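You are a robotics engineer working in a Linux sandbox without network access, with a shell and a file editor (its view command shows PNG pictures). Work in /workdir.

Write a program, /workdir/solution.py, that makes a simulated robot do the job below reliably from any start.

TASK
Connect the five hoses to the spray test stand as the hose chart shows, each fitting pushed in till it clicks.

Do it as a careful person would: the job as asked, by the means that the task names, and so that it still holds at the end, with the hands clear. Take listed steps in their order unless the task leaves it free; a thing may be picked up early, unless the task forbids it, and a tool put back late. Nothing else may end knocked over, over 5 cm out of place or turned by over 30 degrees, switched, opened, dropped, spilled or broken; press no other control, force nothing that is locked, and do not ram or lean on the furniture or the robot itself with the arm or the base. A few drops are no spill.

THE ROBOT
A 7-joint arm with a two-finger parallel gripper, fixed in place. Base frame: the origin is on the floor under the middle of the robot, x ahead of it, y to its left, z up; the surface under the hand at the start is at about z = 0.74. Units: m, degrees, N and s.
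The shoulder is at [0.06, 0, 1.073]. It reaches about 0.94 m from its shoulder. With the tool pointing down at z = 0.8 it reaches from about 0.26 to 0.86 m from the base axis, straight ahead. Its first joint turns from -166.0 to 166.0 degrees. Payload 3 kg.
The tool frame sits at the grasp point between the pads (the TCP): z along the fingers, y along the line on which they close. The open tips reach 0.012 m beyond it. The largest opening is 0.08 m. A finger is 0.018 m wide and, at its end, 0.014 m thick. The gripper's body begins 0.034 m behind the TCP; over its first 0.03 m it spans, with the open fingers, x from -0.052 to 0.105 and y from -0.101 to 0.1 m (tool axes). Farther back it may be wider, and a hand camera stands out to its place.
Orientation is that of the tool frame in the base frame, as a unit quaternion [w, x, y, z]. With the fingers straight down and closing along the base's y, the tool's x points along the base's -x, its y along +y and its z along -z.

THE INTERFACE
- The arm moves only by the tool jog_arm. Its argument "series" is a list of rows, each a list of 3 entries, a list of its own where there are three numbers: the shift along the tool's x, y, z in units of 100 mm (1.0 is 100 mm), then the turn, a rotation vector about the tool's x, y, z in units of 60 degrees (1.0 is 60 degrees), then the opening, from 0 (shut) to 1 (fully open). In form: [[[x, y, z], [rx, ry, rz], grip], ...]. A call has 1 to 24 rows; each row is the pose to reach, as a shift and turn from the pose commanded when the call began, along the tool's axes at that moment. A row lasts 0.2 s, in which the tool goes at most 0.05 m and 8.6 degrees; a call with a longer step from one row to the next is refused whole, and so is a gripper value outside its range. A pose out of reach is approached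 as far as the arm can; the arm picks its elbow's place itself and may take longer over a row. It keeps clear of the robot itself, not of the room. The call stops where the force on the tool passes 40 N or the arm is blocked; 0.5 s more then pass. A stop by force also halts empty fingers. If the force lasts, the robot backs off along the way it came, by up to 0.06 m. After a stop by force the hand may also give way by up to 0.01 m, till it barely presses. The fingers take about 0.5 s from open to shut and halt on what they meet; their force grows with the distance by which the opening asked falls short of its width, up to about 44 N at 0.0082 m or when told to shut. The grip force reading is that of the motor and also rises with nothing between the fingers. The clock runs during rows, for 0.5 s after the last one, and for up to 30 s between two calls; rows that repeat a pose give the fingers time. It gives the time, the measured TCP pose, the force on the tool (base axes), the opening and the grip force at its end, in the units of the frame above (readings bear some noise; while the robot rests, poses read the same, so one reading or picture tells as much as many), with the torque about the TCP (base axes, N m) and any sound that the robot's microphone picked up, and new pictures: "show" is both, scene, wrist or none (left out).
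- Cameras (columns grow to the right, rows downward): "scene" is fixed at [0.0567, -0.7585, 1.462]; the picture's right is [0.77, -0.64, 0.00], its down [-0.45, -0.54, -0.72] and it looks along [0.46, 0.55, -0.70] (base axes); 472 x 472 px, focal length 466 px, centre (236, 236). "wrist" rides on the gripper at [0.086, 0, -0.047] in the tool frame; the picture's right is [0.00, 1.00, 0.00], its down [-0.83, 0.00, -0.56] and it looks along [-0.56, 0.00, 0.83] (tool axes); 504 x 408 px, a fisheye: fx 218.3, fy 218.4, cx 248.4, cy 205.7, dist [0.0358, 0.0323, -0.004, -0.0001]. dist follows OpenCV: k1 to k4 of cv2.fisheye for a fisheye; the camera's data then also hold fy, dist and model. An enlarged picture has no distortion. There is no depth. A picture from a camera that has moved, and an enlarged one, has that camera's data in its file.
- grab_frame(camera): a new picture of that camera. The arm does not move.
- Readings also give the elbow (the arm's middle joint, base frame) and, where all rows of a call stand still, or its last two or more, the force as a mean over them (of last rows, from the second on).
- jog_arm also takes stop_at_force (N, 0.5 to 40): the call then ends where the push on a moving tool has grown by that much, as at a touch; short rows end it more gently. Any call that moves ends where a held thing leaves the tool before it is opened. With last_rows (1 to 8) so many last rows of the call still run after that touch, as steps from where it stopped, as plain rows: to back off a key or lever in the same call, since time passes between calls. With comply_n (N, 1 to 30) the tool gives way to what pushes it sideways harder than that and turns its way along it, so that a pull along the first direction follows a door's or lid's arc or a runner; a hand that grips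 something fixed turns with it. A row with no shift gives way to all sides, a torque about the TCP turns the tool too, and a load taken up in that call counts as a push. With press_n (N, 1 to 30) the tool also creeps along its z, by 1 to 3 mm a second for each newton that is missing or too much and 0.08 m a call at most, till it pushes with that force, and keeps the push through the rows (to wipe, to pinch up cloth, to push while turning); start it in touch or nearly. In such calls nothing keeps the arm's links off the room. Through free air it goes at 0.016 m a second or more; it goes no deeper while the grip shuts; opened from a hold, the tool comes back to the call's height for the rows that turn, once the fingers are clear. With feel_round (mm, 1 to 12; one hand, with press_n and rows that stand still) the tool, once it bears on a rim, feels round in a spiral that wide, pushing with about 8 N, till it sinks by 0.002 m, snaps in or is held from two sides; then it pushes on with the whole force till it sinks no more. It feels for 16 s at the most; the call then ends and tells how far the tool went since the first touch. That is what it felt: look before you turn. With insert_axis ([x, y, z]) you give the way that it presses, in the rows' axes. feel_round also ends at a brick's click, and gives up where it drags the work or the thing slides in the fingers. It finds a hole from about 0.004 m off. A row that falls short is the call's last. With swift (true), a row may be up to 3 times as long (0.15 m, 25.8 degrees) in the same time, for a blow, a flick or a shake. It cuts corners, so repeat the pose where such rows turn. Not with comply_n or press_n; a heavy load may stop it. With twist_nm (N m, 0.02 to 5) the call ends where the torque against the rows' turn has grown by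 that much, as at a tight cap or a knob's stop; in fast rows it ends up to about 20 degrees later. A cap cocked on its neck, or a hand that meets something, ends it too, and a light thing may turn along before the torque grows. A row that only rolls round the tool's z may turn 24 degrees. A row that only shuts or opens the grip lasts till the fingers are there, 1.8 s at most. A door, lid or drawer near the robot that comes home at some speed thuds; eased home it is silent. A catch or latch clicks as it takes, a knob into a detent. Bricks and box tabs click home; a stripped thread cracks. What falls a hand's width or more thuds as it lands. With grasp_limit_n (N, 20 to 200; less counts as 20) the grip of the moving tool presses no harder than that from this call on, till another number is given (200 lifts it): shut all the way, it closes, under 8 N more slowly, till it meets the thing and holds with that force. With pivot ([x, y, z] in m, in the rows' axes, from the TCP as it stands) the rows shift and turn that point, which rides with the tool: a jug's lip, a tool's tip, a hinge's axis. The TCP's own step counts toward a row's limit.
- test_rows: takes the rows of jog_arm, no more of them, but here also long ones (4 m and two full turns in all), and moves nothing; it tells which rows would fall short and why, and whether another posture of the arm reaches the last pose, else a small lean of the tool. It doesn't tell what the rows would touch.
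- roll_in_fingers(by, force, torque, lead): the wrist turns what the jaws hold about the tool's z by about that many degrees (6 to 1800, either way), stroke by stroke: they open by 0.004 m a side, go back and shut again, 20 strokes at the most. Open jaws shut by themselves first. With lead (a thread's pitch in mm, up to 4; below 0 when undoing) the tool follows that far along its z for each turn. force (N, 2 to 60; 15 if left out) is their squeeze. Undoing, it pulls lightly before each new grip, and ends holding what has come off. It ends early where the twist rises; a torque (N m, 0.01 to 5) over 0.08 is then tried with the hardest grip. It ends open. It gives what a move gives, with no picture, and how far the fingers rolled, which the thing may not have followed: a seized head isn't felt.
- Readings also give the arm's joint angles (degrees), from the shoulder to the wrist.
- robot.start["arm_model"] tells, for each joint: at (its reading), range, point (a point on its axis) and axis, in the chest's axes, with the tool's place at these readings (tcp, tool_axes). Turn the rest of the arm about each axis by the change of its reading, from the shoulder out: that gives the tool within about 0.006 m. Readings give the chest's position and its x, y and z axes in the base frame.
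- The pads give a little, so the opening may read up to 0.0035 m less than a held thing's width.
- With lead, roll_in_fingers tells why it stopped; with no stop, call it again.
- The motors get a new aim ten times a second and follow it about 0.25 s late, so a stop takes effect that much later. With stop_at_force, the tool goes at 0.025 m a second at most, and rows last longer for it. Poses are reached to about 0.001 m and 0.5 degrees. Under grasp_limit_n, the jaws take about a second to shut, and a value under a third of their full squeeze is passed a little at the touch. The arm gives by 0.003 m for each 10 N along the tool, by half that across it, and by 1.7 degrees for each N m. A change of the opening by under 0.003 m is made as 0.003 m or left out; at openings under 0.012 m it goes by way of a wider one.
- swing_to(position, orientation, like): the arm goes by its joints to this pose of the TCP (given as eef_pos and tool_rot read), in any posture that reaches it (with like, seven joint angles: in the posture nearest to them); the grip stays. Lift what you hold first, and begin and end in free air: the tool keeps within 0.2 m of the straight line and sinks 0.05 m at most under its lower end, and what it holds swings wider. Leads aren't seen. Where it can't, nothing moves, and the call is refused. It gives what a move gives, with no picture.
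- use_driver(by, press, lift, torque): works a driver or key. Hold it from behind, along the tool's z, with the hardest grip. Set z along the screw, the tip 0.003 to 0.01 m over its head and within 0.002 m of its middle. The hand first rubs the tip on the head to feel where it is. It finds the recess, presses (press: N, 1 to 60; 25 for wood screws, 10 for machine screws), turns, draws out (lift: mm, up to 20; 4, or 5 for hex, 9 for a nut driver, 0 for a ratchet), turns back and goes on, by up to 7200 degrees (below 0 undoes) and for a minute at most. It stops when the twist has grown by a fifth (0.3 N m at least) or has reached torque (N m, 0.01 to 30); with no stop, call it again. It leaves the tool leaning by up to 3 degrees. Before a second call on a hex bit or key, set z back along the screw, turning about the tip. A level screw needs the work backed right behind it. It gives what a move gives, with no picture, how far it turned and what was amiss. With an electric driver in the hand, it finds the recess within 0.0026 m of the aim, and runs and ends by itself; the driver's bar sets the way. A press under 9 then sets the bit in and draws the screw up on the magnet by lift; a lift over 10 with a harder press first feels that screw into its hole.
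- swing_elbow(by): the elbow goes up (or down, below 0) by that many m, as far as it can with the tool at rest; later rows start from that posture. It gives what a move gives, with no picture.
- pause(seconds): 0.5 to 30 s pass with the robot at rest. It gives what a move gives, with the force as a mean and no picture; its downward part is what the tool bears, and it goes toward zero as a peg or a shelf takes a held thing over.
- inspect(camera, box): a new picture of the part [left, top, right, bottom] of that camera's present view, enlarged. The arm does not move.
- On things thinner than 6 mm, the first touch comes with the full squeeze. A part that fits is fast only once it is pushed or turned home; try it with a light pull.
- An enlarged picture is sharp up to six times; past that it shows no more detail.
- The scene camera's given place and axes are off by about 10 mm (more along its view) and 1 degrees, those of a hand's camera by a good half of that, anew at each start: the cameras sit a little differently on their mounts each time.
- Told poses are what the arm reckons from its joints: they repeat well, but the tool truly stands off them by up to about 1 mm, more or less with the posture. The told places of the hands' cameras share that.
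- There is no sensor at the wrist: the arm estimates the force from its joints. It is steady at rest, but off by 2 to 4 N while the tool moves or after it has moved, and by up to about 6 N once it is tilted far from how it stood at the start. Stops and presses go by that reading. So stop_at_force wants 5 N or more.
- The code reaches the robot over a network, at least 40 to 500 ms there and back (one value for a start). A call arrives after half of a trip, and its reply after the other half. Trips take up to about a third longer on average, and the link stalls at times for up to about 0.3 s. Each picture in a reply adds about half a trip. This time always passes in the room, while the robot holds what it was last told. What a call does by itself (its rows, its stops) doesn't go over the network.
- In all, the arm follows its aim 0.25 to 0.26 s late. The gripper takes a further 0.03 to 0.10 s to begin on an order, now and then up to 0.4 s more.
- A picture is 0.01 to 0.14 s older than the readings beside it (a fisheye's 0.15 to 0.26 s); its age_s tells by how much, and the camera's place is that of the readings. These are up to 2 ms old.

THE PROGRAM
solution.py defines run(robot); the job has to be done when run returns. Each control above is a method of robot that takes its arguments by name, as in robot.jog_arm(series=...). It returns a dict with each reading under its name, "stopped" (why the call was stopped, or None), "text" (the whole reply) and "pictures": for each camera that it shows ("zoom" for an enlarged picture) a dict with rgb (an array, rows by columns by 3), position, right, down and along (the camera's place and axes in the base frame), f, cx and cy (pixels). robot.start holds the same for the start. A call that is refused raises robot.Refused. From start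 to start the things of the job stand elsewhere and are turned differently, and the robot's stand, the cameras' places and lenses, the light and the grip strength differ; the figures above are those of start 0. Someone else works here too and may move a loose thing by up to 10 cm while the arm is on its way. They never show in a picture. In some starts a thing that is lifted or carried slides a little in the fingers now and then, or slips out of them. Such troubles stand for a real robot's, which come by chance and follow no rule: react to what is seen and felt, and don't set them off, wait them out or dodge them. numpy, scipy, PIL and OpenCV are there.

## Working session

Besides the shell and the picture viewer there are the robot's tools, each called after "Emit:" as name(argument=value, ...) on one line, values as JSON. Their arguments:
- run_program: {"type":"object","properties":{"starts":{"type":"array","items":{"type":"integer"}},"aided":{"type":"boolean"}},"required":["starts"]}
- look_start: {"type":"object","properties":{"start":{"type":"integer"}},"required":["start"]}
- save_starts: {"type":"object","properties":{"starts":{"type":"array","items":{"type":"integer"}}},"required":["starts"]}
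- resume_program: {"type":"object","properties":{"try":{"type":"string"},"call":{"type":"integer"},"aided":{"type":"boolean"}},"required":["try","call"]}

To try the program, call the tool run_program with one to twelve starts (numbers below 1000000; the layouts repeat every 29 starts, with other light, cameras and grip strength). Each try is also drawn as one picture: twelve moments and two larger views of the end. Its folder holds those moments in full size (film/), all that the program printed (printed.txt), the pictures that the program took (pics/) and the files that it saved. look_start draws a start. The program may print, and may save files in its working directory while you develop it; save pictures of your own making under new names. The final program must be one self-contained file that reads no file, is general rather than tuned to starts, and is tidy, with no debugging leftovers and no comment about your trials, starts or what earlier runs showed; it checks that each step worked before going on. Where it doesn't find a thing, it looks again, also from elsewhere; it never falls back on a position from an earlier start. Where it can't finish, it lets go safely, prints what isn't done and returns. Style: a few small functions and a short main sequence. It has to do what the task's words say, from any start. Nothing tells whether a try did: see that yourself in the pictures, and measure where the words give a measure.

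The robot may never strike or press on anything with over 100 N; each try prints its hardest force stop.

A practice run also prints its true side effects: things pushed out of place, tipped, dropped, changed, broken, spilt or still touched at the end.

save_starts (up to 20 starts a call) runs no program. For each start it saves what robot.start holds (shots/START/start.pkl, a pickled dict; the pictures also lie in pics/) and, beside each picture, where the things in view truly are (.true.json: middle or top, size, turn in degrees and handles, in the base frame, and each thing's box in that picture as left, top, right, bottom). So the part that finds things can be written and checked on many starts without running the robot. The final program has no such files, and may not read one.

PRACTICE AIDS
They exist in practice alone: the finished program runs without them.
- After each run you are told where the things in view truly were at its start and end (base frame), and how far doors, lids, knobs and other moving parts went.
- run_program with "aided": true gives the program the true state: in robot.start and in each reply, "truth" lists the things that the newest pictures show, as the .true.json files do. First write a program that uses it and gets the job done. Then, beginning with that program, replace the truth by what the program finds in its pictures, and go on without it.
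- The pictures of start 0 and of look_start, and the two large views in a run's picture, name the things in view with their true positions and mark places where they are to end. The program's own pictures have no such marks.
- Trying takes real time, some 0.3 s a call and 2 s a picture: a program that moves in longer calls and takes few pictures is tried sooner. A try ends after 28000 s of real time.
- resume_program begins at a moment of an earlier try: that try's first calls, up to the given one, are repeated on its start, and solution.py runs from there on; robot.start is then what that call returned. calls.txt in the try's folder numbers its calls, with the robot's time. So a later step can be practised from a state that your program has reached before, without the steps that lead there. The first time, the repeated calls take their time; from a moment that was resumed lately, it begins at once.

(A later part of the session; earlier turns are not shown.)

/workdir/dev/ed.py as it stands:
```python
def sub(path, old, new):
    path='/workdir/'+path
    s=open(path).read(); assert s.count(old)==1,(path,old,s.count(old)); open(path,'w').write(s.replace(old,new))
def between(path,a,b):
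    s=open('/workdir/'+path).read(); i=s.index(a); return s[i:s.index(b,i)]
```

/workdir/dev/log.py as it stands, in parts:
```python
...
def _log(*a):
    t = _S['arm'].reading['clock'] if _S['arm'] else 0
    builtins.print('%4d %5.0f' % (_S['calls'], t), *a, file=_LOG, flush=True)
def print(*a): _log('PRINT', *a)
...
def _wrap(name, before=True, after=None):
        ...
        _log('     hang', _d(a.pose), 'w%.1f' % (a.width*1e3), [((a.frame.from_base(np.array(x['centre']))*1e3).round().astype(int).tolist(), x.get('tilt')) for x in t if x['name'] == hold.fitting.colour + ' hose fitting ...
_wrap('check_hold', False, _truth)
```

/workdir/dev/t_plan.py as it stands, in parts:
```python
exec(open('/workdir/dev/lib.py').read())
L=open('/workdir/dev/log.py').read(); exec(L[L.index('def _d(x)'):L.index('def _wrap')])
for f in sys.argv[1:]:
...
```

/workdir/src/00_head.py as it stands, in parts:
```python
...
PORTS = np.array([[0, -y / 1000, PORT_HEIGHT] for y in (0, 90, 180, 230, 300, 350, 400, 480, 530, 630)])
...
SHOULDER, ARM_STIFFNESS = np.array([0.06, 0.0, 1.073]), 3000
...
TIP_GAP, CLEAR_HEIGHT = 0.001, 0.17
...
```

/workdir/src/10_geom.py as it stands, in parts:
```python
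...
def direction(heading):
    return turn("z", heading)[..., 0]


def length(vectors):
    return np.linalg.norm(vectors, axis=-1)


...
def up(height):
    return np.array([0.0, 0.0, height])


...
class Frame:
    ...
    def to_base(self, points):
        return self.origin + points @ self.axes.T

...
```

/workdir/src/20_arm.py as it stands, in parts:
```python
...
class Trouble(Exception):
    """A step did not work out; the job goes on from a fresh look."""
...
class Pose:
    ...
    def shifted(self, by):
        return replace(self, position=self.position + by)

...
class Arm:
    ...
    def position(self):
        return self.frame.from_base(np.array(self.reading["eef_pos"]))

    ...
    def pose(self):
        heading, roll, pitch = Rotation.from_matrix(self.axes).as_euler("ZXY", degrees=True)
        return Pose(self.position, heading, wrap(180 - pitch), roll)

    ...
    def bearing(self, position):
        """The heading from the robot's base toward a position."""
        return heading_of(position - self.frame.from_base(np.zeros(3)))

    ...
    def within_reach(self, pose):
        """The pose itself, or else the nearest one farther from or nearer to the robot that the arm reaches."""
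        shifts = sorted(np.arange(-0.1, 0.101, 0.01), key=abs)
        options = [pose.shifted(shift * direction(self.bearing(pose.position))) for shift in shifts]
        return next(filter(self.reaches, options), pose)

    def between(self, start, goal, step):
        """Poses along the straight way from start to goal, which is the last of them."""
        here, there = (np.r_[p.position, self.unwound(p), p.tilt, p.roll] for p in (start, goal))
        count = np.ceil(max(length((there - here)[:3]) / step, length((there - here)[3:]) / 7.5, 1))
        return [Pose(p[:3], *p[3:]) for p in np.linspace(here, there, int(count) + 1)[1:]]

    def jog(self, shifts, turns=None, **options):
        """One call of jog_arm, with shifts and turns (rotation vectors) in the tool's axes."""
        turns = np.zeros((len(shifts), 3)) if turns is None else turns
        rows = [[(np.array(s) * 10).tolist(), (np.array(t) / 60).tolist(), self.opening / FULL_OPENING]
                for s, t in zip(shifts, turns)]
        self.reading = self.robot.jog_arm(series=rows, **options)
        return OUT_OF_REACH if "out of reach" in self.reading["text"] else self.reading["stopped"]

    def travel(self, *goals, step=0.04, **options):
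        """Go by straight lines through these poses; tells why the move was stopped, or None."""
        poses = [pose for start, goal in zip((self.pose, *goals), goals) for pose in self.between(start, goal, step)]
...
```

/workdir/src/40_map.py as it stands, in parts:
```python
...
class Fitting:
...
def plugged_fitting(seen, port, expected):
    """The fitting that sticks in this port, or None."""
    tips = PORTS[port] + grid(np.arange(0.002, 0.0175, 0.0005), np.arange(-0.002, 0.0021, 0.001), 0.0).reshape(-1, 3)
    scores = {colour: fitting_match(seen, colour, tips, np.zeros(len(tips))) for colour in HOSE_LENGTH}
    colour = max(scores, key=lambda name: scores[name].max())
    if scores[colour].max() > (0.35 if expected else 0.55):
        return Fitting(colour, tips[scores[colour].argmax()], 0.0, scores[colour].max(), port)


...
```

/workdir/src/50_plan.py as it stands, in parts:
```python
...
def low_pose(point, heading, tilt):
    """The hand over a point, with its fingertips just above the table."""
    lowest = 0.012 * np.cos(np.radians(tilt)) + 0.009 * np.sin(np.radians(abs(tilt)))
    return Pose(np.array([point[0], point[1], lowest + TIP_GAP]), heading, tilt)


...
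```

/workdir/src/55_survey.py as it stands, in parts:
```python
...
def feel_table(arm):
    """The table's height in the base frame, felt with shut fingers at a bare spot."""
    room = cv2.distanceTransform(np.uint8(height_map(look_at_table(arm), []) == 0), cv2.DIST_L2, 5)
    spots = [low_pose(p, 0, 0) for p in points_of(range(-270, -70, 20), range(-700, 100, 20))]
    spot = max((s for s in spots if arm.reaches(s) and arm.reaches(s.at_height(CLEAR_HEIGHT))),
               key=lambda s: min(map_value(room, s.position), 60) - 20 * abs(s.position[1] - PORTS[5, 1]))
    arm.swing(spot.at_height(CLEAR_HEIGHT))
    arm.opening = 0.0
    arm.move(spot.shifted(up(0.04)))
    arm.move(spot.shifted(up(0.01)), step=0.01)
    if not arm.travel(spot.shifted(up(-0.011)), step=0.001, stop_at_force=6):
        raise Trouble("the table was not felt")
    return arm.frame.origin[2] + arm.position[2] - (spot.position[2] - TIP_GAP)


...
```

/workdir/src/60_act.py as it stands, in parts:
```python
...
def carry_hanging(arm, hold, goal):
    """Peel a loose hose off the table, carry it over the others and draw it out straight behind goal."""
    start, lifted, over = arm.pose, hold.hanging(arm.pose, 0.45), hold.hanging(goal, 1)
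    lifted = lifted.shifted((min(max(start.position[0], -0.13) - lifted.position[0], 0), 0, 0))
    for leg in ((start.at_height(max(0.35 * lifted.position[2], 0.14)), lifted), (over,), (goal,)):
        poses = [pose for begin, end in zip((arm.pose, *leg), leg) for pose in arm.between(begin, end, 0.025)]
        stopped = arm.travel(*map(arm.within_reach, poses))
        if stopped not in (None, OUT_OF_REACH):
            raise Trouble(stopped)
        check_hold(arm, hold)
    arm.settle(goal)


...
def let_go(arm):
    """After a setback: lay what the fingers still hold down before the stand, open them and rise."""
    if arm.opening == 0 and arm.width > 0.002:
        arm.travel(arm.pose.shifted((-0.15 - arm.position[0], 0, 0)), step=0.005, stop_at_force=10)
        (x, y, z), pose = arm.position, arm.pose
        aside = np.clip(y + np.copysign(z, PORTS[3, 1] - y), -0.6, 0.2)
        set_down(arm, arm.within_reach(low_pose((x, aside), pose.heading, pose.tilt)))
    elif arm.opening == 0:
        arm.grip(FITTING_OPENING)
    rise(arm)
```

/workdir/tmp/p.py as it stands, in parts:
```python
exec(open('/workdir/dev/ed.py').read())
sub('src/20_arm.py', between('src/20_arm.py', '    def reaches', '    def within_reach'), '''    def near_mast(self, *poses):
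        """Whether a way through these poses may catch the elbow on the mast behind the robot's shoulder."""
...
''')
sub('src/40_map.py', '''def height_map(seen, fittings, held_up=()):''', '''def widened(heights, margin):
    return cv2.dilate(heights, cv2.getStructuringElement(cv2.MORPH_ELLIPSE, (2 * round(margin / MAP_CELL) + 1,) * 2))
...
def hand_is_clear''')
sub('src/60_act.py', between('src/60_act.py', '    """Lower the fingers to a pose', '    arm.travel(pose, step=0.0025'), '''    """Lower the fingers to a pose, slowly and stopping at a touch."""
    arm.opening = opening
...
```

Emit:
run_program(starts=[152,153,161,162,145,170,173,165])

```text
start 152: the program ran to its end; ended at 408 s after 306 calls; force stops 0; side effects: none; picture: runs/032_start152/film.png
truly, at the start (base frame, m): green hose middle [0.475, -0.045, 0.749]; green hose fitting middle [0.543, 0.064, 0.748], turned -118.0 degrees; green hose fitting middle [0.377, -0.128, 0.749], turned -157.0 degrees; blue hose middle [0.502, -0.175, 0.743]; blue hose fitting middle [0.503, 0.035, 0.748], turned -168.0 degrees; blue hose fitting middle [0.5, -0.385, 0.748], turned -170.0 degrees; red hose middle [0.411, -0.398, 0.743]; red hose fitting middle [0.375, -0.232, 0.748], turned -145.0 degrees; red hose fitting middle [0.45, -0.564, 0.748], turned -144.0 degrees; yellow hose middle [0.406, -0.106, 0.745]; yellow hose fitting middle [0.42, 0.129, 0.748], turned 179.0 degrees; yellow hose fitting middle [0.368, -0.336, 0.749], turned -82.0 degrees; yellow hose middle [0.317, -0.267, 0.743]; yellow hose fitting middle [0.323, -0.031, 0.748], turned -176.0 degrees; yellow hose fitting middle [0.311, -0.502, 0.748], turned -176.0 degrees
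truly, at the end (base frame, m): green hose middle [0.587, 0.222, 0.744]; green hose fitting middle [0.456, 0.222, 0.748], turned 90.0 degrees; green hose fitting middle [0.717, 0.221, 0.748], turned -60.0 degrees; blue hose middle [0.526, 0.372, 0.746]; blue hose fitting middle [0.316, 0.371, 0.748], turned 91.0 degrees; blue hose fitting middle [0.736, 0.373, 0.748], turned 89.0 degrees; red hose middle [0.547, 0.298, 0.744]; red hose fitting middle [0.377, 0.291, 0.748], turned -88.0 degrees; red hose fitting middle [0.717, 0.302, 0.748], turned -1.0 degrees; yellow hose middle [0.459, -0.434, 0.756]; yellow hose fitting middle [0.57, -0.32, 0.776], turned -95.0 degrees; yellow hose fitting middle [0.57, -0.55, 0.776], turned 98.0 degrees; yellow hose middle [0.317, -0.267, 0.743]; yellow hose fitting middle [0.323, -0.031, 0.748], turned -176.0 degrees; yellow hose fitting middle [0.311, -0.502, 0.748], turned -176.0 degrees

start 153: the program ran to its end; ended at 1033 s after 571 calls; force stops 0; side effects: none; picture: runs/032_start153/film.png
truly, at the start (base frame, m): green hose middle [0.213, 0.596, 0.747]; green hose fitting middle [0.098, 0.656, 0.748], turned -25.0 degrees; green hose fitting middle [0.314, 0.515, 0.748], turned -6.0 degrees; blue hose middle [0.202, 0.604, 0.745]; blue hose fitting middle [-0.003, 0.563, 0.748], turned -80.0 degrees; blue hose fitting middle [0.404, 0.661, 0.748], turned 73.0 degrees; red hose middle [0.502, 0.535, 0.744]; red hose fitting middle [0.388, 0.412, 0.748], turned 136.0 degrees; red hose fitting middle [0.648, 0.613, 0.748], turned -76.0 degrees; yellow hose middle [0.267, 0.633, 0.743]; yellow hose fitting middle [0.033, 0.622, 0.748], turned -81.0 degrees; yellow hose fitting middle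 [0.501, 0.659, 0.748], turned -78.0 degrees; yellow hose middle [0.335, 0.432, 0.743]; yellow hose fitting middle [0.099, 0.442, 0.748], turned -87.0 degrees; yellow hose fitting middle [0.57, 0.423, 0.748], turned -87.0 degrees
truly, at the end (base frame, m): green hose middle [0.103, 0.601, 0.767]; green hose fitting middle [0.15, 0.67, 0.776], turned 0.0 degrees; green hose fitting middle [0.06, 0.67, 0.776], turned 180.0 degrees; blue hose middle [0.328, 0.577, 0.76]; blue hose fitting middle [0.2, 0.67, 0.776], turned 0.0 degrees; blue hose fitting middle [0.45, 0.67, 0.776], turned 0.0 degrees; red hose middle [0.411, 0.59, 0.768]; red hose fitting middle [0.5, 0.67, 0.776], turned -73.0 degrees; red hose fitting middle [0.32, 0.67, 0.776], turned 1.0 degrees; yellow hose middle [0.484, 0.559, 0.755]; yellow hose fitting middle [0.6, 0.67, 0.776], turned 3.0 degrees; yellow hose fitting middle [0.37, 0.67, 0.776], turned -173.0 degrees; yellow hose middle [0.12, 0.572, 0.756]; yellow hose fitting middle [-0.03, 0.67, 0.776], turned -4.0 degrees; yellow hose fitting middle [0.27, 0.67, 0.776], turned -30.0 degrees

start 161: the program ran to its end; ended at 1017 s after 586 calls; force stops 1, the hardest at 40 N; side effects: none; picture: runs/032_start161/film.png
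truly, at the start (base frame, m): green hose middle [0.491, -0.093, 0.744]; green hose fitting middle [0.517, 0.035, 0.748], turned -158.0 degrees; green hose fitting middle [0.466, -0.221, 0.748], turned -159.0 degrees; blue hose middle [0.532, -0.405, 0.743]; blue hose fitting middle [0.535, -0.194, 0.748], turned -171.0 degrees; blue hose fitting middle [0.53, -0.615, 0.748], turned -172.0 degrees; red hose middle [0.487, -0.496, 0.743]; red hose fitting middle [0.478, -0.326, 0.748], turned -163.0 degrees; red hose fitting middle [0.495, -0.667, 0.748], turned -161.0 degrees; yellow hose middle [0.507, -0.3, 0.743]; yellow hose fitting middle [0.508, -0.064, 0.748], turned -175.0 degrees; yellow hose fitting middle [0.507, -0.535, 0.748], turned -174.0 degrees; yellow hose middle [0.397, -0.289, 0.743]; yellow hose fitting middle [0.449, -0.059, 0.748], turned 173.0 degrees; yellow hose fitting middle [0.346, -0.519, 0.748], turned 173.0 degrees
truly, at the end (base frame, m): green hose middle [0.501, -0.153, 0.768]; green hose fitting middle [0.57, -0.2, 0.776], turned -32.0 degrees; green hose fitting middle [0.57, -0.11, 0.777], turned 82.0 degrees; blue hose middle [0.477, -0.375, 0.76]; blue hose fitting middle [0.57, -0.25, 0.776], turned -90.0 degrees; blue hose fitting middle [0.57, -0.5, 0.776], turned -90.0 degrees; red hose middle [0.489, -0.458, 0.763]; red hose fitting middle [0.57, -0.37, 0.776], turned -89.0 degrees; red hose fitting middle [0.57, -0.55, 0.776], turned -165.0 degrees; yellow hose middle [0.459, -0.533, 0.755]; yellow hose fitting middle [0.57, -0.42, 0.776], turned -81.0 degrees; yellow hose fitting middle [0.57, -0.65, 0.776], turned 95.0 degrees; yellow hose middle [0.472, -0.169, 0.757]; yellow hose fitting middle [0.569, -0.02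, 0.776], turned -96.0 degrees; yellow hose fitting middle [0.57, -0.32, 0.776], turned 56.0 degrees

start 162: the program ran to its end; ended at 857 s after 504 calls; force stops 0; side effects: none; picture: runs/032_start162/film.png
truly, at the start (base frame, m): green hose middle [0.005, 0.575, 0.744]; green hose fitting middle [-0.12, 0.611, 0.748], turned 79.0 degrees; green hose fitting middle [0.123, 0.522, 0.748], turned -121.0 degrees; blue hose middle [0.284, 0.599, 0.743]; blue hose fitting middle [0.078, 0.642, 0.748], turned -94.0 degrees; blue hose fitting middle [0.49, 0.557, 0.748], turned -94.0 degrees; red hose middle [0.464, 0.613, 0.746]; red hose fitting middle [0.309, 0.546, 0.748], turned 35.0 degrees; red hose fitting middle [0.63, 0.648, 0.748], turned -60.0 degrees; yellow hose middle [0.136, 0.48, 0.743]; yellow hose fitting middle [-0.099, 0.464, 0.748], turned -81.0 degrees; yellow hose fitting middle [0.371, 0.497, 0.748], turned -80.0 degrees; yellow hose middle [0.314, 0.421, 0.743]; yellow hose fitting middle [0.079, 0.406, 0.748], turned -81.0 degrees; yellow hose fitting middle [0.549, 0.436, 0.748], turned -80.0 degrees
truly, at the end (base frame, m): green hose middle [0.053, 0.601, 0.768]; green hose fitting middle [0.01, 0.67, 0.776], turned -5.0 degrees; green hose fitting middle [0.1, 0.671, 0.776], turned -179.0 degrees; blue hose middle [0.275, 0.578, 0.76]; blue hose fitting middle [0.15, 0.67, 0.776], turned -2.0 degrees; blue hose fitting middle [0.4, 0.671, 0.776], turned 23.0 degrees; red hose middle [0.358, 0.59, 0.763]; red hose fitting middle [0.45, 0.67, 0.776], turned 125.0 degrees; red hose fitting middle [0.27, 0.671, 0.776], turned -180.0 degrees; yellow hose middle [0.432, 0.56, 0.755]; yellow hose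 fitting middle [0.32, 0.671, 0.776], turned 2.0 degrees; yellow hose fitting middle [0.55, 0.671, 0.776], turned -104.0 degrees; yellow hose middle [0.068, 0.572, 0.757]; yellow hose fitting middle [-0.08, 0.67, 0.776], turned -3.0 degrees; yellow hose fitting middle [0.22, 0.67, 0.776], turned 166.0 degrees

start 145: the program ran to its end; ended at 1132 s after 593 calls; force stops 0; side effects: none; picture: runs/032_start145/film.png
truly, at the start (base frame, m): green hose middle [0.536, -0.166, 0.744]; green hose fitting middle [0.548, -0.036, 0.748], turned -130.0 degrees; green hose fitting middle [0.523, -0.296, 0.748], turned -170.0 degrees; blue hose middle [0.481, -0.276, 0.743]; blue hose fitting middle [0.504, -0.067, 0.748], turned -179.0 degrees; blue hose fitting middle [0.459, -0.485, 0.748], turned -177.0 degrees; red hose middle [0.506, -0.309, 0.743]; red hose fitting middle [0.527, -0.14, 0.748], turned -9.0 degrees; red hose fitting middle [0.494, -0.479, 0.748], turned -176.0 degrees; yellow hose middle [0.38, -0.226, 0.745]; yellow hose fitting middle [0.414, 0.005, 0.748], turned 176.0 degrees; yellow hose fitting middle [0.304, -0.444, 0.748], turned -118.0 degrees; yellow hose middle [0.328, -0.301, 0.743]; yellow hose fitting middle [0.283, -0.07, 0.748], turned -163.0 degrees; yellow hose fitting middle [0.357, -0.532, 0.748], turned -161.0 degrees; hose chart middle [0.834, -0.316, 0.873], turned -88.0 degrees
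truly, at the end (base frame, m): green hose middle [0.5, -0.053, 0.769]; green hose fitting middle [0.57, -0.01, 0.776], turned -95.0 degrees; green hose fitting middle [0.57, -0.1, 0.776], turned 39.0 degrees; blue hose middle [0.478, -0.276, 0.761]; blue hose fitting middle [0.57, -0.4, 0.776], turned -3.0 degrees; blue hose fitting middle [0.57, -0.15, 0.776], turned 88.0 degrees; red hose middle [0.489, -0.361, 0.768]; red hose fitting middle [0.57, -0.45, 0.776], turned 90.0 degrees; red hose fitting middle [0.57, -0.27, 0.776], turned 87.0 degrees; yellow hose middle [0.459, -0.43, 0.755]; yellow hose fitting middle [0.57, -0.32, 0.776], turned -87.0 degrees; yellow hose fitting middle [0.57, -0.55, 0.776], turned 143.0 degrees; yellow hose middle [0.472, -0.068, 0.757]; yellow hose fitting middle [0.57, 0.08, 0.776], turned -99.0 degrees; yellow hose fitting middle [0.57, -0.22, 0.776], turned -179.0 degrees

start 170: the program ran to its end; ended at 1042 s after 585 calls; force stops 0; side effects: none; picture: runs/032_start170/film.png
truly, at the start (base frame, m): green hose middle [0.037, 0.636, 0.746]; green hose fitting middle [-0.09, 0.658, 0.748], turned -55.0 degrees; green hose fitting middle [0.15, 0.576, 0.748], turned -41.0 degrees; blue hose middle [0.28, 0.547, 0.743]; blue hose fitting middle [0.072, 0.541, 0.748], turned -86.0 degrees; blue hose fitting middle [0.477, 0.608, 0.748], turned -52.0 degrees; red hose middle [0.407, 0.619, 0.743]; red hose fitting middle [0.237, 0.612, 0.748], turned -75.0 degrees; red hose fitting middle [0.578, 0.626, 0.748], turned -73.0 degrees; yellow hose middle [0.067, 0.633, 0.743]; yellow hose fitting middle [-0.167, 0.637, 0.748], turned -87.0 degrees; yellow hose fitting middle [0.301, 0.63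, 0.748], turned -85.0 degrees; yellow hose middle [0.415, 0.496, 0.743]; yellow hose fitting middle [0.186, 0.441, 0.748], turned -73.0 degrees; yellow hose fitting middle [0.642, 0.558, 0.748], turned -70.0 degrees
truly, at the end (base frame, m): green hose middle [0.053, 0.601, 0.766]; green hose fitting middle [0.1, 0.67, 0.776], turned 2.0 degrees; green hose fitting middle [0.01, 0.67, 0.776], turned 180.0 degrees; blue hose middle [0.276, 0.577, 0.759]; blue hose fitting middle [0.4, 0.67, 0.776], turned 41.0 degrees; blue hose fitting middle [0.15, 0.67, 0.776], turned -176.0 degrees; red hose middle [0.359, 0.589, 0.762]; red hose fitting middle [0.27, 0.669, 0.776], turned 180.0 degrees; red hose fitting middle [0.45, 0.67, 0.776], turned -180.0 degrees; yellow hose middle [0.433, 0.56, 0.754]; yellow hose fitting middle [0.32, 0.67, 0.776], turned -180.0 degrees; yellow hose fitting middle [0.55, 0.67, 0.776], turned -179.0 degrees; yellow hose middle [0.07, 0.572, 0.756]; yellow hose fitting middle [0.22, 0.67, 0.776], turned -171.0 degrees; yellow hose fitting middle [-0.08, 0.67, 0.776], turned -178.0 degrees

start 173: the program ran to its end; ended at 1129 s after 623 calls; force stops 0; side effects: none; picture: runs/032_start173/film.png
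truly, at the start (base frame, m): green hose middle [-0.011, 0.598, 0.744]; green hose fitting middle [-0.138, 0.566, 0.748], turned -42.0 degrees; green hose fitting middle [0.115, 0.631, 0.748], turned -44.0 degrees; blue hose middle [0.257, 0.581, 0.743]; blue hose fitting middle [0.048, 0.604, 0.748], turned -87.0 degrees; blue hose fitting middle [0.466, 0.559, 0.748], turned -87.0 degrees; red hose middle [0.442, 0.59, 0.743]; red hose fitting middle [0.274, 0.621, 0.748], turned -87.0 degrees; red hose fitting middle [0.609, 0.558, 0.748], turned -85.0 degrees; yellow hose middle [0.188, 0.527, 0.743]; yellow hose fitting middle [-0.048, 0.531, 0.748], turned -86.0 degrees; yellow hose fitting middle [0.423, 0.523, 0.748], turned -85.0 degrees; yellow hose middle [0.267, 0.444, 0.743]; yellow hose fitting middle [0.032, 0.455, 0.748], turned -88.0 degrees; yellow hose fitting middle [0.502, 0.432, 0.748], turned -87.0 degrees
truly, at the end (base frame, m): green hose middle [0.053, 0.601, 0.767]; green hose fitting middle [0.01, 0.67, 0.776], turned -1.0 degrees; green hose fitting middle [0.1, 0.67, 0.776], turned -110.0 degrees; blue hose middle [0.277, 0.578, 0.761]; blue hose fitting middle [0.4, 0.67, 0.776], turned -1.0 degrees; blue hose fitting middle [0.15, 0.67, 0.776], turned -1.0 degrees; red hose middle [0.358, 0.589, 0.763]; red hose fitting middle [0.27, 0.67, 0.776], turned 1.0 degrees; red hose fitting middle [0.45, 0.67, 0.776], turned -92.0 degrees; yellow hose middle [0.433, 0.559, 0.755]; yellow hose fitting middle [0.32, 0.67, 0.776], turned 0.0 degrees; yellow hose fitting middle [0.55, 0.67, 0.776], turned -1.0 degrees; yellow hose middle [0.071, 0.571, 0.759]; yellow hose fitting middle [0.22, 0.67, 0.776], turned 180.0 degrees; yellow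 hose fitting middle [-0.08, 0.67, 0.775], turned 178.0 degrees

start 165: the program ran to its end; ended at 1047 s after 689 calls; force stops 0; side effects: sp yellow2 hose a on the floor; sp yellow2 hose b on the floor; picture: runs/032_start165/film.png
truly, at the start (base frame, m): green hose middle [0.057, 0.552, 0.744]; green hose fitting middle [-0.072, 0.567, 0.748], turned -64.0 degrees; green hose fitting middle [0.187, 0.536, 0.748], turned -65.0 degrees; blue hose middle [0.334, 0.514, 0.743]; blue hose fitting middle [0.123, 0.513, 0.748], turned -80.0 degrees; blue hose fitting middle [0.544, 0.516, 0.748], turned -81.0 degrees; red hose middle [0.409, 0.597, 0.743]; red hose fitting middle [0.238, 0.597, 0.748], turned -76.0 degrees; red hose fitting middle [0.579, 0.597, 0.748], turned -74.0 degrees; yellow hose middle [0.38, 0.558, 0.743]; yellow hose fitting middle [0.148, 0.599, 0.748], turned -95.0 degrees; yellow hose fitting middle [0.612, 0.516, 0.748], turned -94.0 degrees; yellow hose middle [0.428, 0.417, 0.743]; yellow hose fitting middle [0.195, 0.384, 0.748], turned -77.0 degrees; yellow hose fitting middle [0.661, 0.45, 0.748], turned -76.0 degrees
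truly, at the end (base frame, m): green hose middle [0.103, 0.551, 0.767]; green hose fitting middle [0.15, 0.62, 0.776], turned 0.0 degrees; green hose fitting middle [0.06, 0.62, 0.776], turned -5.0 degrees; blue hose middle [0.325, 0.527, 0.764]; blue hose fitting middle [0.45, 0.62, 0.776], turned -156.0 degrees; blue hose fitting middle [0.2, 0.62, 0.776], turned 178.0 degrees; red hose middle [0.408, 0.539, 0.764]; red hose fitting middle [0.32, 0.62, 0.776], turned 0.0 degrees; red hose fitting middle [0.5, 0.62, 0.776], turned 157.0 degrees; yellow hose middle [0.485, 0.511, 0.757]; yellow hose fitting middle [0.6, 0.62, 0.776], turned 0.0 degrees; yellow hose fitting middle [0.37, 0.62, 0.776], turned 0.0 degrees
```

```bash
cd /workdir; grep -H "FAULT\|PRINT\|unplug\|passed" runs/032_start*/log.txt | cut -c15-140 | sed 's/.log.txt//' | awk '{k=$1" "$4" "$5" "$6" "$7" "$8; if (k!=p) print; p=k}' | head -90
```

```text
145: 199   383 FAULT drop low P(-41.8,-530.6,73.6|0,0,0)
145: 202   387 PRINT Setback: the fingers stand 0 mm apart
145: 219   417 FAULT drop hanging P(-164.2,-302.1,179.6|87,0,0)
145: 222   423 PRINT Setback: the fingers stand 0 mm apart
145: 269   509 FAULT forget click 8
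145: 269   509 unplug red(11,-531,h0,f0.92)
145: 304   604 PRINT Setback: a pose is out of reach
145: 317   630 PRINT Setback: the fitting is no longer where it was
145: 593  1130 PRINT All five hoses are connected.
152: 106   170 FAULT drop hanging P(-196.3,-39.1,454.4|-55,0,0)
152: 109   176 PRINT Setback: the fingers stand 0 mm apart
152: 206   330 FAULT forget click 6
152: 206   330 unplug yellow(12,-398,h0,f0.88)
152: 206   330 PRINT Setback: a port cannot be got at
152: 211   334 unplug yellow(12,-398,h0,f0.88)
152: 211   334 PRINT Setback: a port cannot be got at
152: 216   338 unplug yellow(12,-398,h0,f0.85)
152: 216   338 PRINT Setback: a port cannot be got at
152: 221   341 unplug yellow(12,-398,h0,f0.85)
152: 221   341 PRINT Setback: a port cannot be got at
152: 226   346 unplug yellow(12,-398,h0,f0.86)
152: 226   346 PRINT Setback: a port cannot be got at
152: 231   350 unplug yellow(12,-398,h0,f0.85)
152: 231   350 PRINT Setback: a port cannot be got at
152: 236   354 unplug yellow(12,-398,h0,f0.85)
152: 236   354 PRINT Setback: a port cannot be got at
152: 241   358 unplug yellow(12,-398,h0,f0.85)
152: 241   358 PRINT Setback: a port cannot be got at
152: 246   362 unplug yellow(13,-398,h0,f0.87)
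152: 246   362 PRINT Setback: a port cannot be got at
152: 251   365 unplug yellow(13,-398,h0,f0.86)
152: 251   365 PRINT Setback: a port cannot be got at
152: 256   369 unplug yellow(12,-398,h0,f0.86)
152: 256   369 PRINT Setback: a port cannot be got at
152: 261   373 unplug yellow(12,-398,h0,f0.86)
152: 261   373 PRINT Setback: a port cannot be got at
152: 266   377 unplug yellow(12,-398,h0,f0.86)
152: 266   377 PRINT Setback: a port cannot be got at
152: 271   381 unplug yellow(12,-398,h0,f0.86)
152: 271   381 PRINT Setback: a port cannot be got at
152: 276   384 unplug yellow(12,-398,h0,f0.87)
152: 276   384 PRINT Setback: a port cannot be got at
152: 281   388 unplug yellow(12,-398,h0,f0.87)
152: 281   388 PRINT Setback: a port cannot be got at
152: 286   393 unplug yellow(12,-398,h0,f0.87)
152: 286   393 PRINT Setback: a port cannot be got at
152: 291   397 unplug yellow(12,-398,h0,f0.84)
152: 291   397 PRINT Setback: a port cannot be got at
152: 296   401 unplug yellow(13,-398,h0,f0.88)
152: 296   401 PRINT Setback: a port cannot be got at
152: 301   404 unplug yellow(13,-398,h0,f0.88)
152: 301   404 PRINT Setback: a port cannot be got at
152: 306   408 unplug yellow(12,-398,h0,f0.86)
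152: 306   408 PRINT Setback: a port cannot be got at
152: 306   408 PRINT Not connected: LEFT IN, TANK OUT, FILTER IN, FILTER OUT, METER L, METER IN, METER R, PUMP IN, PUM
153:  91   168 FAULT drop hanging P(-278.0,-234.9,454.4|-67,0,0)
153:  94   173 PRINT Setback: the fingers stand 0 mm apart
153: 246   446 FAULT forget click 8
153: 246   446 unplug red(12,-530,h0,f0.92)
153: 378   698 FAULT drop low P(-42.3,-230.2,74.5|0,10,0)
153: 381   702 PRINT Setback: the fingers stand 0 mm apart
153: 571  1032 PRINT All five hoses are connected.
161:  30    38      jog_arm P(-269.2,-339.0,12.8|0,0,0) F [-1. -1.  2.] w0.0 row 13: passed its limit at 40 N (the rea
161: 316   566 FAULT drop hanging P(-159.1,35.0,455.3|-78,0,0)
161: 319   569 PRINT Setback: the fingers stand 0 mm apart
161: 397   693 FAULT forget click 3
161: 397   693 unplug blue(11,-230,h0,f0.91)
161: 404   719 FAULT drop low P(-160.5,-188.9,49.2|69,10,0)
161: 407   722 PRINT Setback: the fingers stand 0 mm apart
161: 586  1016 PRINT All five hoses are connected.
162:  47    68 FAULT drop hanging P(-138.8,-125.2,237.3|-121,0,0)
162:  50    72 PRINT Setback: the fingers stand 0 mm apart
162: 255   429 FAULT forget click 5
162: 255   429 unplug red(11,-351,h0,f0.91)
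162: 262   452 FAULT drop low P(-102.5,-318.8,69.8|43,0,0)
162: 265   458 PRINT Setback: the fingers stand 0 mm apart
162: 504   856 PRINT All five hoses are connected.
165: 203   356 FAULT drop hanging P(-228.8,-320.3,503.5|-84,15,0)
165: 206   361 PRINT Setback: the fingers stand 0 mm apart
165: 305   521 FAULT forget click 6
165: 305   521 unplug yellow(12,-400,h0,f0.89)
165: 333   586 FAULT drop low P(-41.4,-399.9,74.3|0,0,0)
165: 336   589 PRINT Setback: the fingers stand 0 mm apart
165: 589   977 PRINT Setback: the yellow hose cannot be got at
165: 689  1046 PRINT Not connected: LEFT IN, METER L
170: 126   235 FAULT drop hanging P(-124.3,-538.8,297.2|-94,0,0)
170: 129   239 PRINT Setback: the fingers stand 0 mm apart
170: 194   377 FAULT drop low P(-43.5,-630.2,75.0|0,18,0)
170: 197   381 PRINT Setback: the fingers stand 0 mm apart
170: 204   387 unplug yellow(2,-628,h0,f0.56)
```

```bash
cd /workdir; grep -A8 "FAULT forget" runs/032_start152/log.txt | cut -c1-250
```

```text
 206   330 FAULT forget click 6
 206   330 unplug yellow(12,-398,h0,f0.88)
 206   330 PRINT Setback: a port cannot be got at
 211   334 LAYOUT 17 plugged 6y12.5 9y13.0 loose g(-144,146,178) g(159,145,-1) b(-286,293,-175) b(178,297,-1) r(-224,216,178) r(159,229,4) y(-255,-88,88) y(-268,-599,-93)
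 211   334 unplug yellow(12,-398,h0,f0.88)
 211   334 PRINT Setback: a port cannot be got at
 216   338 LAYOUT 18 plugged 6y12.5 9y13.5 loose g(-144,146,178) g(159,144,-1) b(-286,292,-175) b(178,296,-1) r(-224,215,178) r(159,228,4) y(-255,-88,88) y(-267,-599,-92)
 216   338 unplug yellow(12,-398,h0,f0.85)
 216   338 PRINT Setback: a port cannot be got at
```

```bash
cd /workdir; grep -H "FAULT\|PRINT\|unplug\|passed" runs/032_start17*/log.txt | cut -c15-140 | sed 's/.log.txt//'; grep -H "passed" runs/0[23]*/log.txt | cut -c1-200; cp solution.py keep/solution_fault.py; cat > solution.py <<'E'
def run(robot):
    print(robot.start['text'])
E
```

```text
170: 126   235 FAULT drop hanging P(-124.3,-538.8,297.2|-94,0,0)
170: 129   239 PRINT Setback: the fingers stand 0 mm apart
170: 194   377 FAULT drop low P(-43.5,-630.2,75.0|0,18,0)
170: 197   381 PRINT Setback: the fingers stand 0 mm apart
170: 204   387 unplug yellow(2,-628,h0,f0.56)
170: 204   387 PRINT Setback: a port cannot be got at
170: 209   392 unplug yellow(2,-628,h0,f0.55)
170: 209   392 PRINT Setback: a port cannot be got at
170: 405   728 FAULT forget click 3
170: 405   728 unplug blue(12,-230,h0,f0.92)
170: 585  1041 PRINT All five hoses are connected.
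173: 110   202 FAULT drop hanging P(-151.2,-376.8,339.8|-92,18,0)
173: 113   207 PRINT Setback: the fingers stand 0 mm apart
173: 231   417 FAULT drop low P(-40.2,-350.6,74.3|0,0,0)
173: 234   421 PRINT Setback: the fingers stand 0 mm apart
173: 332   605 PRINT Setback: the fitting did not click
173: 534   962 FAULT forget click 4
173: 534   962 unplug yellow(12,-300,h0,f0.88)
173: 623  1128 PRINT All five hoses are connected.
runs/026_start114/log.txt:  29    37      jog_arm P(-249.7,-119.6,9.7|0,0,0) F [ 2. -0. -0.] w0.0 row 18: passed its limit at 40 N (the readings are 
runs/029_start127/log.txt: 131   222      jog_arm P(-73.1,-192.0,86.4|127,-10,0) F [-1. -1. -0.] w27.5 row 3: passed its limit at 236 N (the readings are 
runs/029_start127/log.txt: 131   222 PRINT Setback: stopped in row 3: the force on the tool passed its limit at 236 N (the readings are from after the stop); the commanded pose is now the measured one
runs/029_start127/log.txt: 141   237      jog_arm P(-73.2,-190.6,85.4|128,-10,0) F [-1. -1.  0.] w27.5 row 3: passed its limit at 185 N (the readings are 
runs/029_start127/log.txt: 141   237 PRINT Setback: stopped in row 3: the force on the tool passed its limit at 185 N (the readings are from after the stop); the commanded pose is now the measured one
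runs/032_start161/log.txt:  30    38      jog_arm P(-269.2,-339.0,12.8|0,0,0) F [-1. -1.  2.] w0.0 row 13: passed its limit at 40 N (the readings are 
```

Emit:
resume_program(try="032_start161", call=30)

```text
start 161: the program ran to its end; ended at 38 s after 0 calls; force stops 1, the hardest at 40 N; side effects: none; picture: runs/033_start161/film.png
truly, at the start (base frame, m): green hose middle [0.491, -0.093, 0.744]; green hose fitting middle [0.517, 0.035, 0.748], turned -158.0 degrees; green hose fitting middle [0.466, -0.221, 0.748], turned -159.0 degrees; blue hose middle [0.532, -0.405, 0.743]; blue hose fitting middle [0.535, -0.194, 0.748], turned -171.0 degrees; blue hose fitting middle [0.53, -0.615, 0.748], turned -172.0 degrees; red hose middle [0.487, -0.496, 0.743]; red hose fitting middle [0.478, -0.326, 0.748], turned -163.0 degrees; red hose fitting middle [0.495, -0.667, 0.748], turned -161.0 degrees; yellow hose middle [0.507, -0.3, 0.743]; yellow hose fitting middle [0.508, -0.064, 0.748], turned -175.0 degrees; yellow hose fitting middle [0.507, -0.535, 0.748], turned -174.0 degrees; yellow hose middle [0.397, -0.289, 0.743]; yellow hose fitting middle [0.449, -0.059, 0.748], turned 173.0 degrees; yellow hose fitting middle [0.346, -0.519, 0.748], turned 173.0 degrees
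truly, at the end (base frame, m): green hose middle [0.491, -0.093, 0.744]; green hose fitting middle [0.517, 0.035, 0.748], turned -158.0 degrees; green hose fitting middle [0.466, -0.221, 0.748], turned -159.0 degrees; blue hose middle [0.532, -0.405, 0.743]; blue hose fitting middle [0.535, -0.194, 0.748], turned -171.0 degrees; blue hose fitting middle [0.53, -0.615, 0.748], turned -172.0 degrees; red hose middle [0.487, -0.496, 0.743]; red hose fitting middle [0.478, -0.326, 0.748], turned -163.0 degrees; red hose fitting middle [0.495, -0.667, 0.748], turned -161.0 degrees; yellow hose middle [0.507, -0.3, 0.743]; yellow hose fitting middle [0.508, -0.064, 0.748], turned -175.0 degrees; yellow hose fitting middle [0.507, -0.535, 0.748], turned -174.0 degrees; yellow hose middle [0.397, -0.289, 0.743]; yellow hose fitting middle [0.449, -0.059, 0.748], turned 173.0 degrees; yellow hose fitting middle [0.346, -0.519, 0.748], turned 173.0 degrees
clock: 38.1
eef_pos: [0.3101, -0.3591, 0.7523]
tool_rot: [-0.001, 0.003, 1.0, -0.002]
force: [-0.7, -1.4, 1.7]
moment: [0.2, 0.0, -0.02]
width: 0.0
grasp_force: 0.1
joint angles: [-51.3, 24.8, -2.6, 146.1, 5.5, 9.0, -58.7]
elbow: [0.187, -0.1641, 1.325]
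joints allow a turn about the tool's z of: [220.0, -200.0]
chest position: [0.0001, -0.0001, 1.073]
chest axes: [[1.0, 0.0, 0.0], [0.0, 1.0, 0.0], [0.0, 0.0, 1.0]]
stops so far: 1, the hardest at 40 N
stopped in row 13: the force on the tool passed its limit at 40 N (the readings are from after the stop); the commanded pose is now the measured one
```

```bash
cd /workdir; cp keep/solution_fault.py solution.py; cat runs/02[3-9]*/log.txt runs/03[01]*/log.txt | grep "PRINT S" | cut -c12- | sed 's/[0-9]\+/N/g' | cut -c1-110 | sort | uniq -c | sort -rn; cat runs/02[3-9]*/log.txt runs/03[0-2]*/log.txt | grep " table " | awk '{d=($4-$6)*1000; if(d<lo)lo=d; if(d>hi)hi=d; n++} END{print n, lo, hi}'; cat runs/02[3-9]*/log.txt runs/03[01]*/log.txt | grep -c " home "; grep -H "home False" runs/02[3-9]*/log.txt runs/03[0-2]*/log.txt | cut -c6-150
```

```text
     51 PRINT Setback: a pose is out of reach
      4 PRINT Setback: the fitting did not click
      3 PRINT Setback: something lies under the fingers
      2 PRINT Setback: the fingers stand N mm apart
      2 PRINT Setback: stopped in row N: the force on the tool passed its limit at N N (the readings are from after th
      1 PRINT Setback: stopped in row N: the arm was blocked (arm near the robot's body); the commanded pose is now th
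60 -2.3 2
510
029_start127/log.txt: 421   710      home False 13.7 [5.  4.5] 4 9 13 1 4 10 13 16 18 21 24 24 26 26 28 29 26 29 33 2 [-3. -0. -2.] j6 14
029_start127/log.txt: 467   796      home False 13.4 [5.  6.4] 4 8 14 0 3 9 12 15 19 23 26 27 28 28 31 32 32 34 7 [-8. -1. -3.] j6 15
029_start135/log.txt: 403   679      home False 7.3 [ -0.4 -10.2] 5 11 15 1 14 17 23 25 26 27 30 30 32 34 1 [-2. -1. -8.] j6 30
030_start169/log.txt: 334   628      home False 15.8 [-0.  -1.7] 5 9 12 17 3 7 11 14 17 17 20 23 27 28 30 32 32 33 34 34 34 34 24 26 7 [-7. -6. -
032_start173/log.txt: 322   579      home False 5.6 [-1.1  3.7] 5 8 14 0 6 11 14 20 23 27 29 31 33 0 [ 1. -6. -6.] j6 50
```

```bash
cd /workdir; for f in runs/03[12]_start*/log.txt; do o=$(grep -m1 " survey " $f | cut -c19-48); grep "OOR" $f | sed 's/"[^"]*elbow: \([^]]*\]\).*can: row [0-9]* (row/\1/' | cut -c1-200 | sed "s|^|${f:5:12} $o|" ; done; grep -B4 "PRINT Setback: a pose" runs/032_start145/log.txt | cut -c1-150
```

```text
031_start150 [0.5797 0.0304 0.7402] 0.02 [- 145   270      OOR jog_arm P(-195.4,5.7,374.5|31,0,0) [-32. -50.  31. 149.  24.  78. -48.] rows 12 [-0.0849, 0.14, 1.3301] 1: the arm would meet the robot's body; short by 0."
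031_start164 [-0.1295  0.7295  0.7402] 89.9  90   188      OOR jog_arm P(-300.9,51.4,235.7|89,0,0) [159.  -3. -40. 136.  -2.  46. -59.] rows 24 [0.0341, 0.066, 1.392] 14: the arm would meet the robot's body; short by "
031_start164 [-0.1295  0.7295  0.7402] 89.9  91   189      OOR jog_arm P(-300.8,51.0,235.9|89,0,0) [159.  -3. -40. 136.  -2.  46. -59.] rows 7 [0.0341, 0.066, 1.392] 1: the arm would meet the robot's body; short by 0."
031_start164 [-0.1295  0.7295  0.7402] 89.9 333   692      OOR jog_arm P(-154.5,151.0,294.2|-79,9,0) [120.  25.   4.  89. -12.  70. 118.] rows 20 [-0.0479, 0.1779, 1.324] 20: the arm would meet the robot's body; short by "
031_start164 [-0.1295  0.7295  0.7402] 89.9 401   824      OOR jog_arm P(-178.7,170.8,505.3|-86,0,0) [126.  22.  -5.  62.   2.  96. 119.] rows 5 [-0.0511, 0.1621, 1.3341] 3: the arm would meet the robot's body; short by 0."
032_start145 [0.5805 0.0799 0.7404] -0.07 [ 304   604      OOR jog_arm P(-45.0,-526.8,73.8|-3,0,0) [-164.  -99.   90.   98.   98.   91.  -77.] rows 12 'nt angles: [-163.6, -98.6, 90.1, 97.8, 98.4, 90.6, -77.4]\nelbow: [0.3829, 0.0089, 1.0262]\
032_start153 [-0.0288  0.6796  0.7401] 89.9  47    78      OOR jog_arm P(-111.3,140.4,156.4|0,0,0) [123.  24. -12. 113.   7.  43.  17.] rows 14 [-0.0381, 0.18, 1.3279] 8: the arm would meet the robot's body; short by 0."
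032_start153 [-0.0288  0.6796  0.7401] 89.9 514   943      OOR jog_arm P(-189.1,134.8,508.6|-86,0,0) [130.  -4. -15.  96.  -1.  87. 111.] rows 24 [0.0378, 0.0592, 1.393] 21: the arm would meet the robot's body; short by "
032_start162 [-0.0801  0.6791  0.74  ] 89.9  50    72      OOR jog_arm P(-130.2,-90.2,285.1|-121,0,0) [164.  10. -70. 121.  11.  56. 119.] rows 4 'int angles: [163.6, 9.7, -70.4, 121.3, 11.3, 55.9, 118.7]\nelbow: [0.0049, 0.0969, 1.3801]\nout 
032_start162 [-0.0801  0.6791  0.74  ] 89.9 448   773      OOR jog_arm P(-200.2,73.8,506.8|-84,0,0) [158.  -8. -40. 100.  -6.  86. 113.] rows 24 [0.065, 0.055, 1.395] 20: the arm would meet the robot's body; short by "
032_start165 [-0.0298  0.63    0.7401] 89.9  87   141      OOR jog_arm P(-67.3,138.0,178.7|0,0,0) [132.  22. -21. 114.  11.  46.  15.] rows 16 [-0.046, 0.1618, 1.3361] 8: the arm would meet the robot's body; short by 0."
032_start170 [-0.0792  0.68    0.7405] 89.9 528   956      OOR jog_arm P(-194.3,83.4,505.4|-87,0,0) [157.  -6. -40.  98.  -4.  87. 115.] rows 22 [0.052, 0.061, 1.394] 16: the arm would meet the robot's body; short by "
032_start173 [-0.0807  0.6793  0.7405] 90.0 511   929      OOR jog_arm P(-193.7,71.6,504.7|-87,0,0) [158.  -7. -41.  99.  -5.  86. 114.] rows 22 [0.06, 0.0579, 1.3939] 16: the arm would meet the robot's body; short by "
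032_start173 [-0.0807  0.6793  0.7405] 90.0 566  1042      OOR jog_arm P(-196.6,77.3,506.3|-86,0,0) [162.  -7. -44.  99.  -5.  87. 115.] rows 23 [0.0609, 0.06, 1.3939] 17: the arm would meet the robot's body; short by "
 275   529      jog_arm P(-44.1,-530.1,41.8|0,0,0) F [-1.  2. -1.] w14.6 None pop
 291   559 LAYOUT 21 plugged 6y11.0 9y11.0 loose g(-120,281,174) g(179,279,4) b(-266,39,-166) b(176,168,19) r(-267,107,-166) r(100,209,19) y(-300,-129
 291   559 plug red(-267,107,h-166,f0.91) s31 t0 k0 8 (0, 0)
 304   604      OOR jog_arm P(-45.0,-526.8,73.8|-3,0,0) [-164.  -99.   90.   98.   98.   91.  -77.] rows 12 'nt angles: [-163.6, -98.6, 90.1, 97.8, 98
 304   604 PRINT Setback: a pose is out of reach
```

```bash
cd /workdir; python - <<'E'
exec(open('/workdir/dev/ed.py').read())
sub('src/40_map.py', """    if scores[colour].max() > (0.35 if expected else 0.55):
        return Fitting(colour, tips[scores[colour].argmax()], 0.0, scores[colour].max(), port)""",
"""    fit, depth = scores[colour].max(), tips[scores[colour].argmax(), 0]
    if fit > (0.35 if expected else 0.62):
        return Fitting(colour, PORTS[port] + (depth, 0, 0), 0.0, fit, port)""")
sub('src/55_survey.py', """    if not arm.travel(spot.shifted(up(-0.011)), step=0.001, stop_at_force=6):
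        raise Trouble("the table was not felt")
    return arm.frame.origin[2] + arm.position[2] - (spot.position[2] - TIP_GAP)
""", """    for height in (0.004, -0.007):
        if arm.travel(spot.shifted(up(height)), step=0.0005, stop_at_force=6):
            return arm.frame.origin[2] + arm.position[2] - (spot.position[2] - TIP_GAP)
    raise Trouble("the table was not felt")
""")
sub('src/20_arm.py', """    def between(self, start, goal, step):""", """    def leaned_out(self, pose, tilt):
        \"\"\"The pose with this tilt; high up near the robot its wrist leans outward, to keep the elbow off the mast.\"\"\"
        radius = length((self.frame.to_base(pose.position) - SHOULDER)[:2])
        lean = np.interp(radius, (0.24, 0.40), (32, 0)) * np.interp(pose.position[2], (0.1, 0.3), (0, 1))
        forward, left, _ = lean * direction(self.bearing(pose.position) - pose.heading)
        return replace(pose, tilt=tilt - forward, roll=-left)

    def between(self, start, goal, step):""")
sub('src/20_arm.py', """        self.reading = self.robot.jog_arm(series=rows, **options)
""", """        try:
            self.reading = self.robot.jog_arm(series=rows, **options)
        except self.robot.Refused as refusal:
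            raise Trouble(refusal) from refusal
""")
sub('src/60_act.py', "stopped = arm.travel(*map(arm.within_reach, poses))", "stopped = arm.travel(*(arm.within_reach(arm.leaned_out(pose, goal.tilt)) for pose in poses))")
sub('src/60_act.py', """        (x, y, z), pose = arm.position, arm.pose
""", """        x, y, z = arm.position
""")
sub('src/60_act.py', "low_pose((x, aside), pose.heading, pose.tilt)", "low_pose((x, aside), arm.pose.heading, 0)")
sub('dev/log.py', "_wrap('check_hold', False, _truth)", "_wrap('check_hold', False, _truth)\n_wrap('check_hold', False, lambda r, a, h: _S.setdefault('j', []).append('%d/%d/%d' % tuple(a.reading['joint angles'][:3])))\n_wrap('carry_hanging', False, lambda r, a, h, g: _log('     joints', ' '.join(_S.pop('j', [])[-4:])))")
E
cat src/*.py dev/log.py > solution.py; python -c "import ast;ast.parse(open('/workdir/solution.py').read())"
```

```text
(no output)
```

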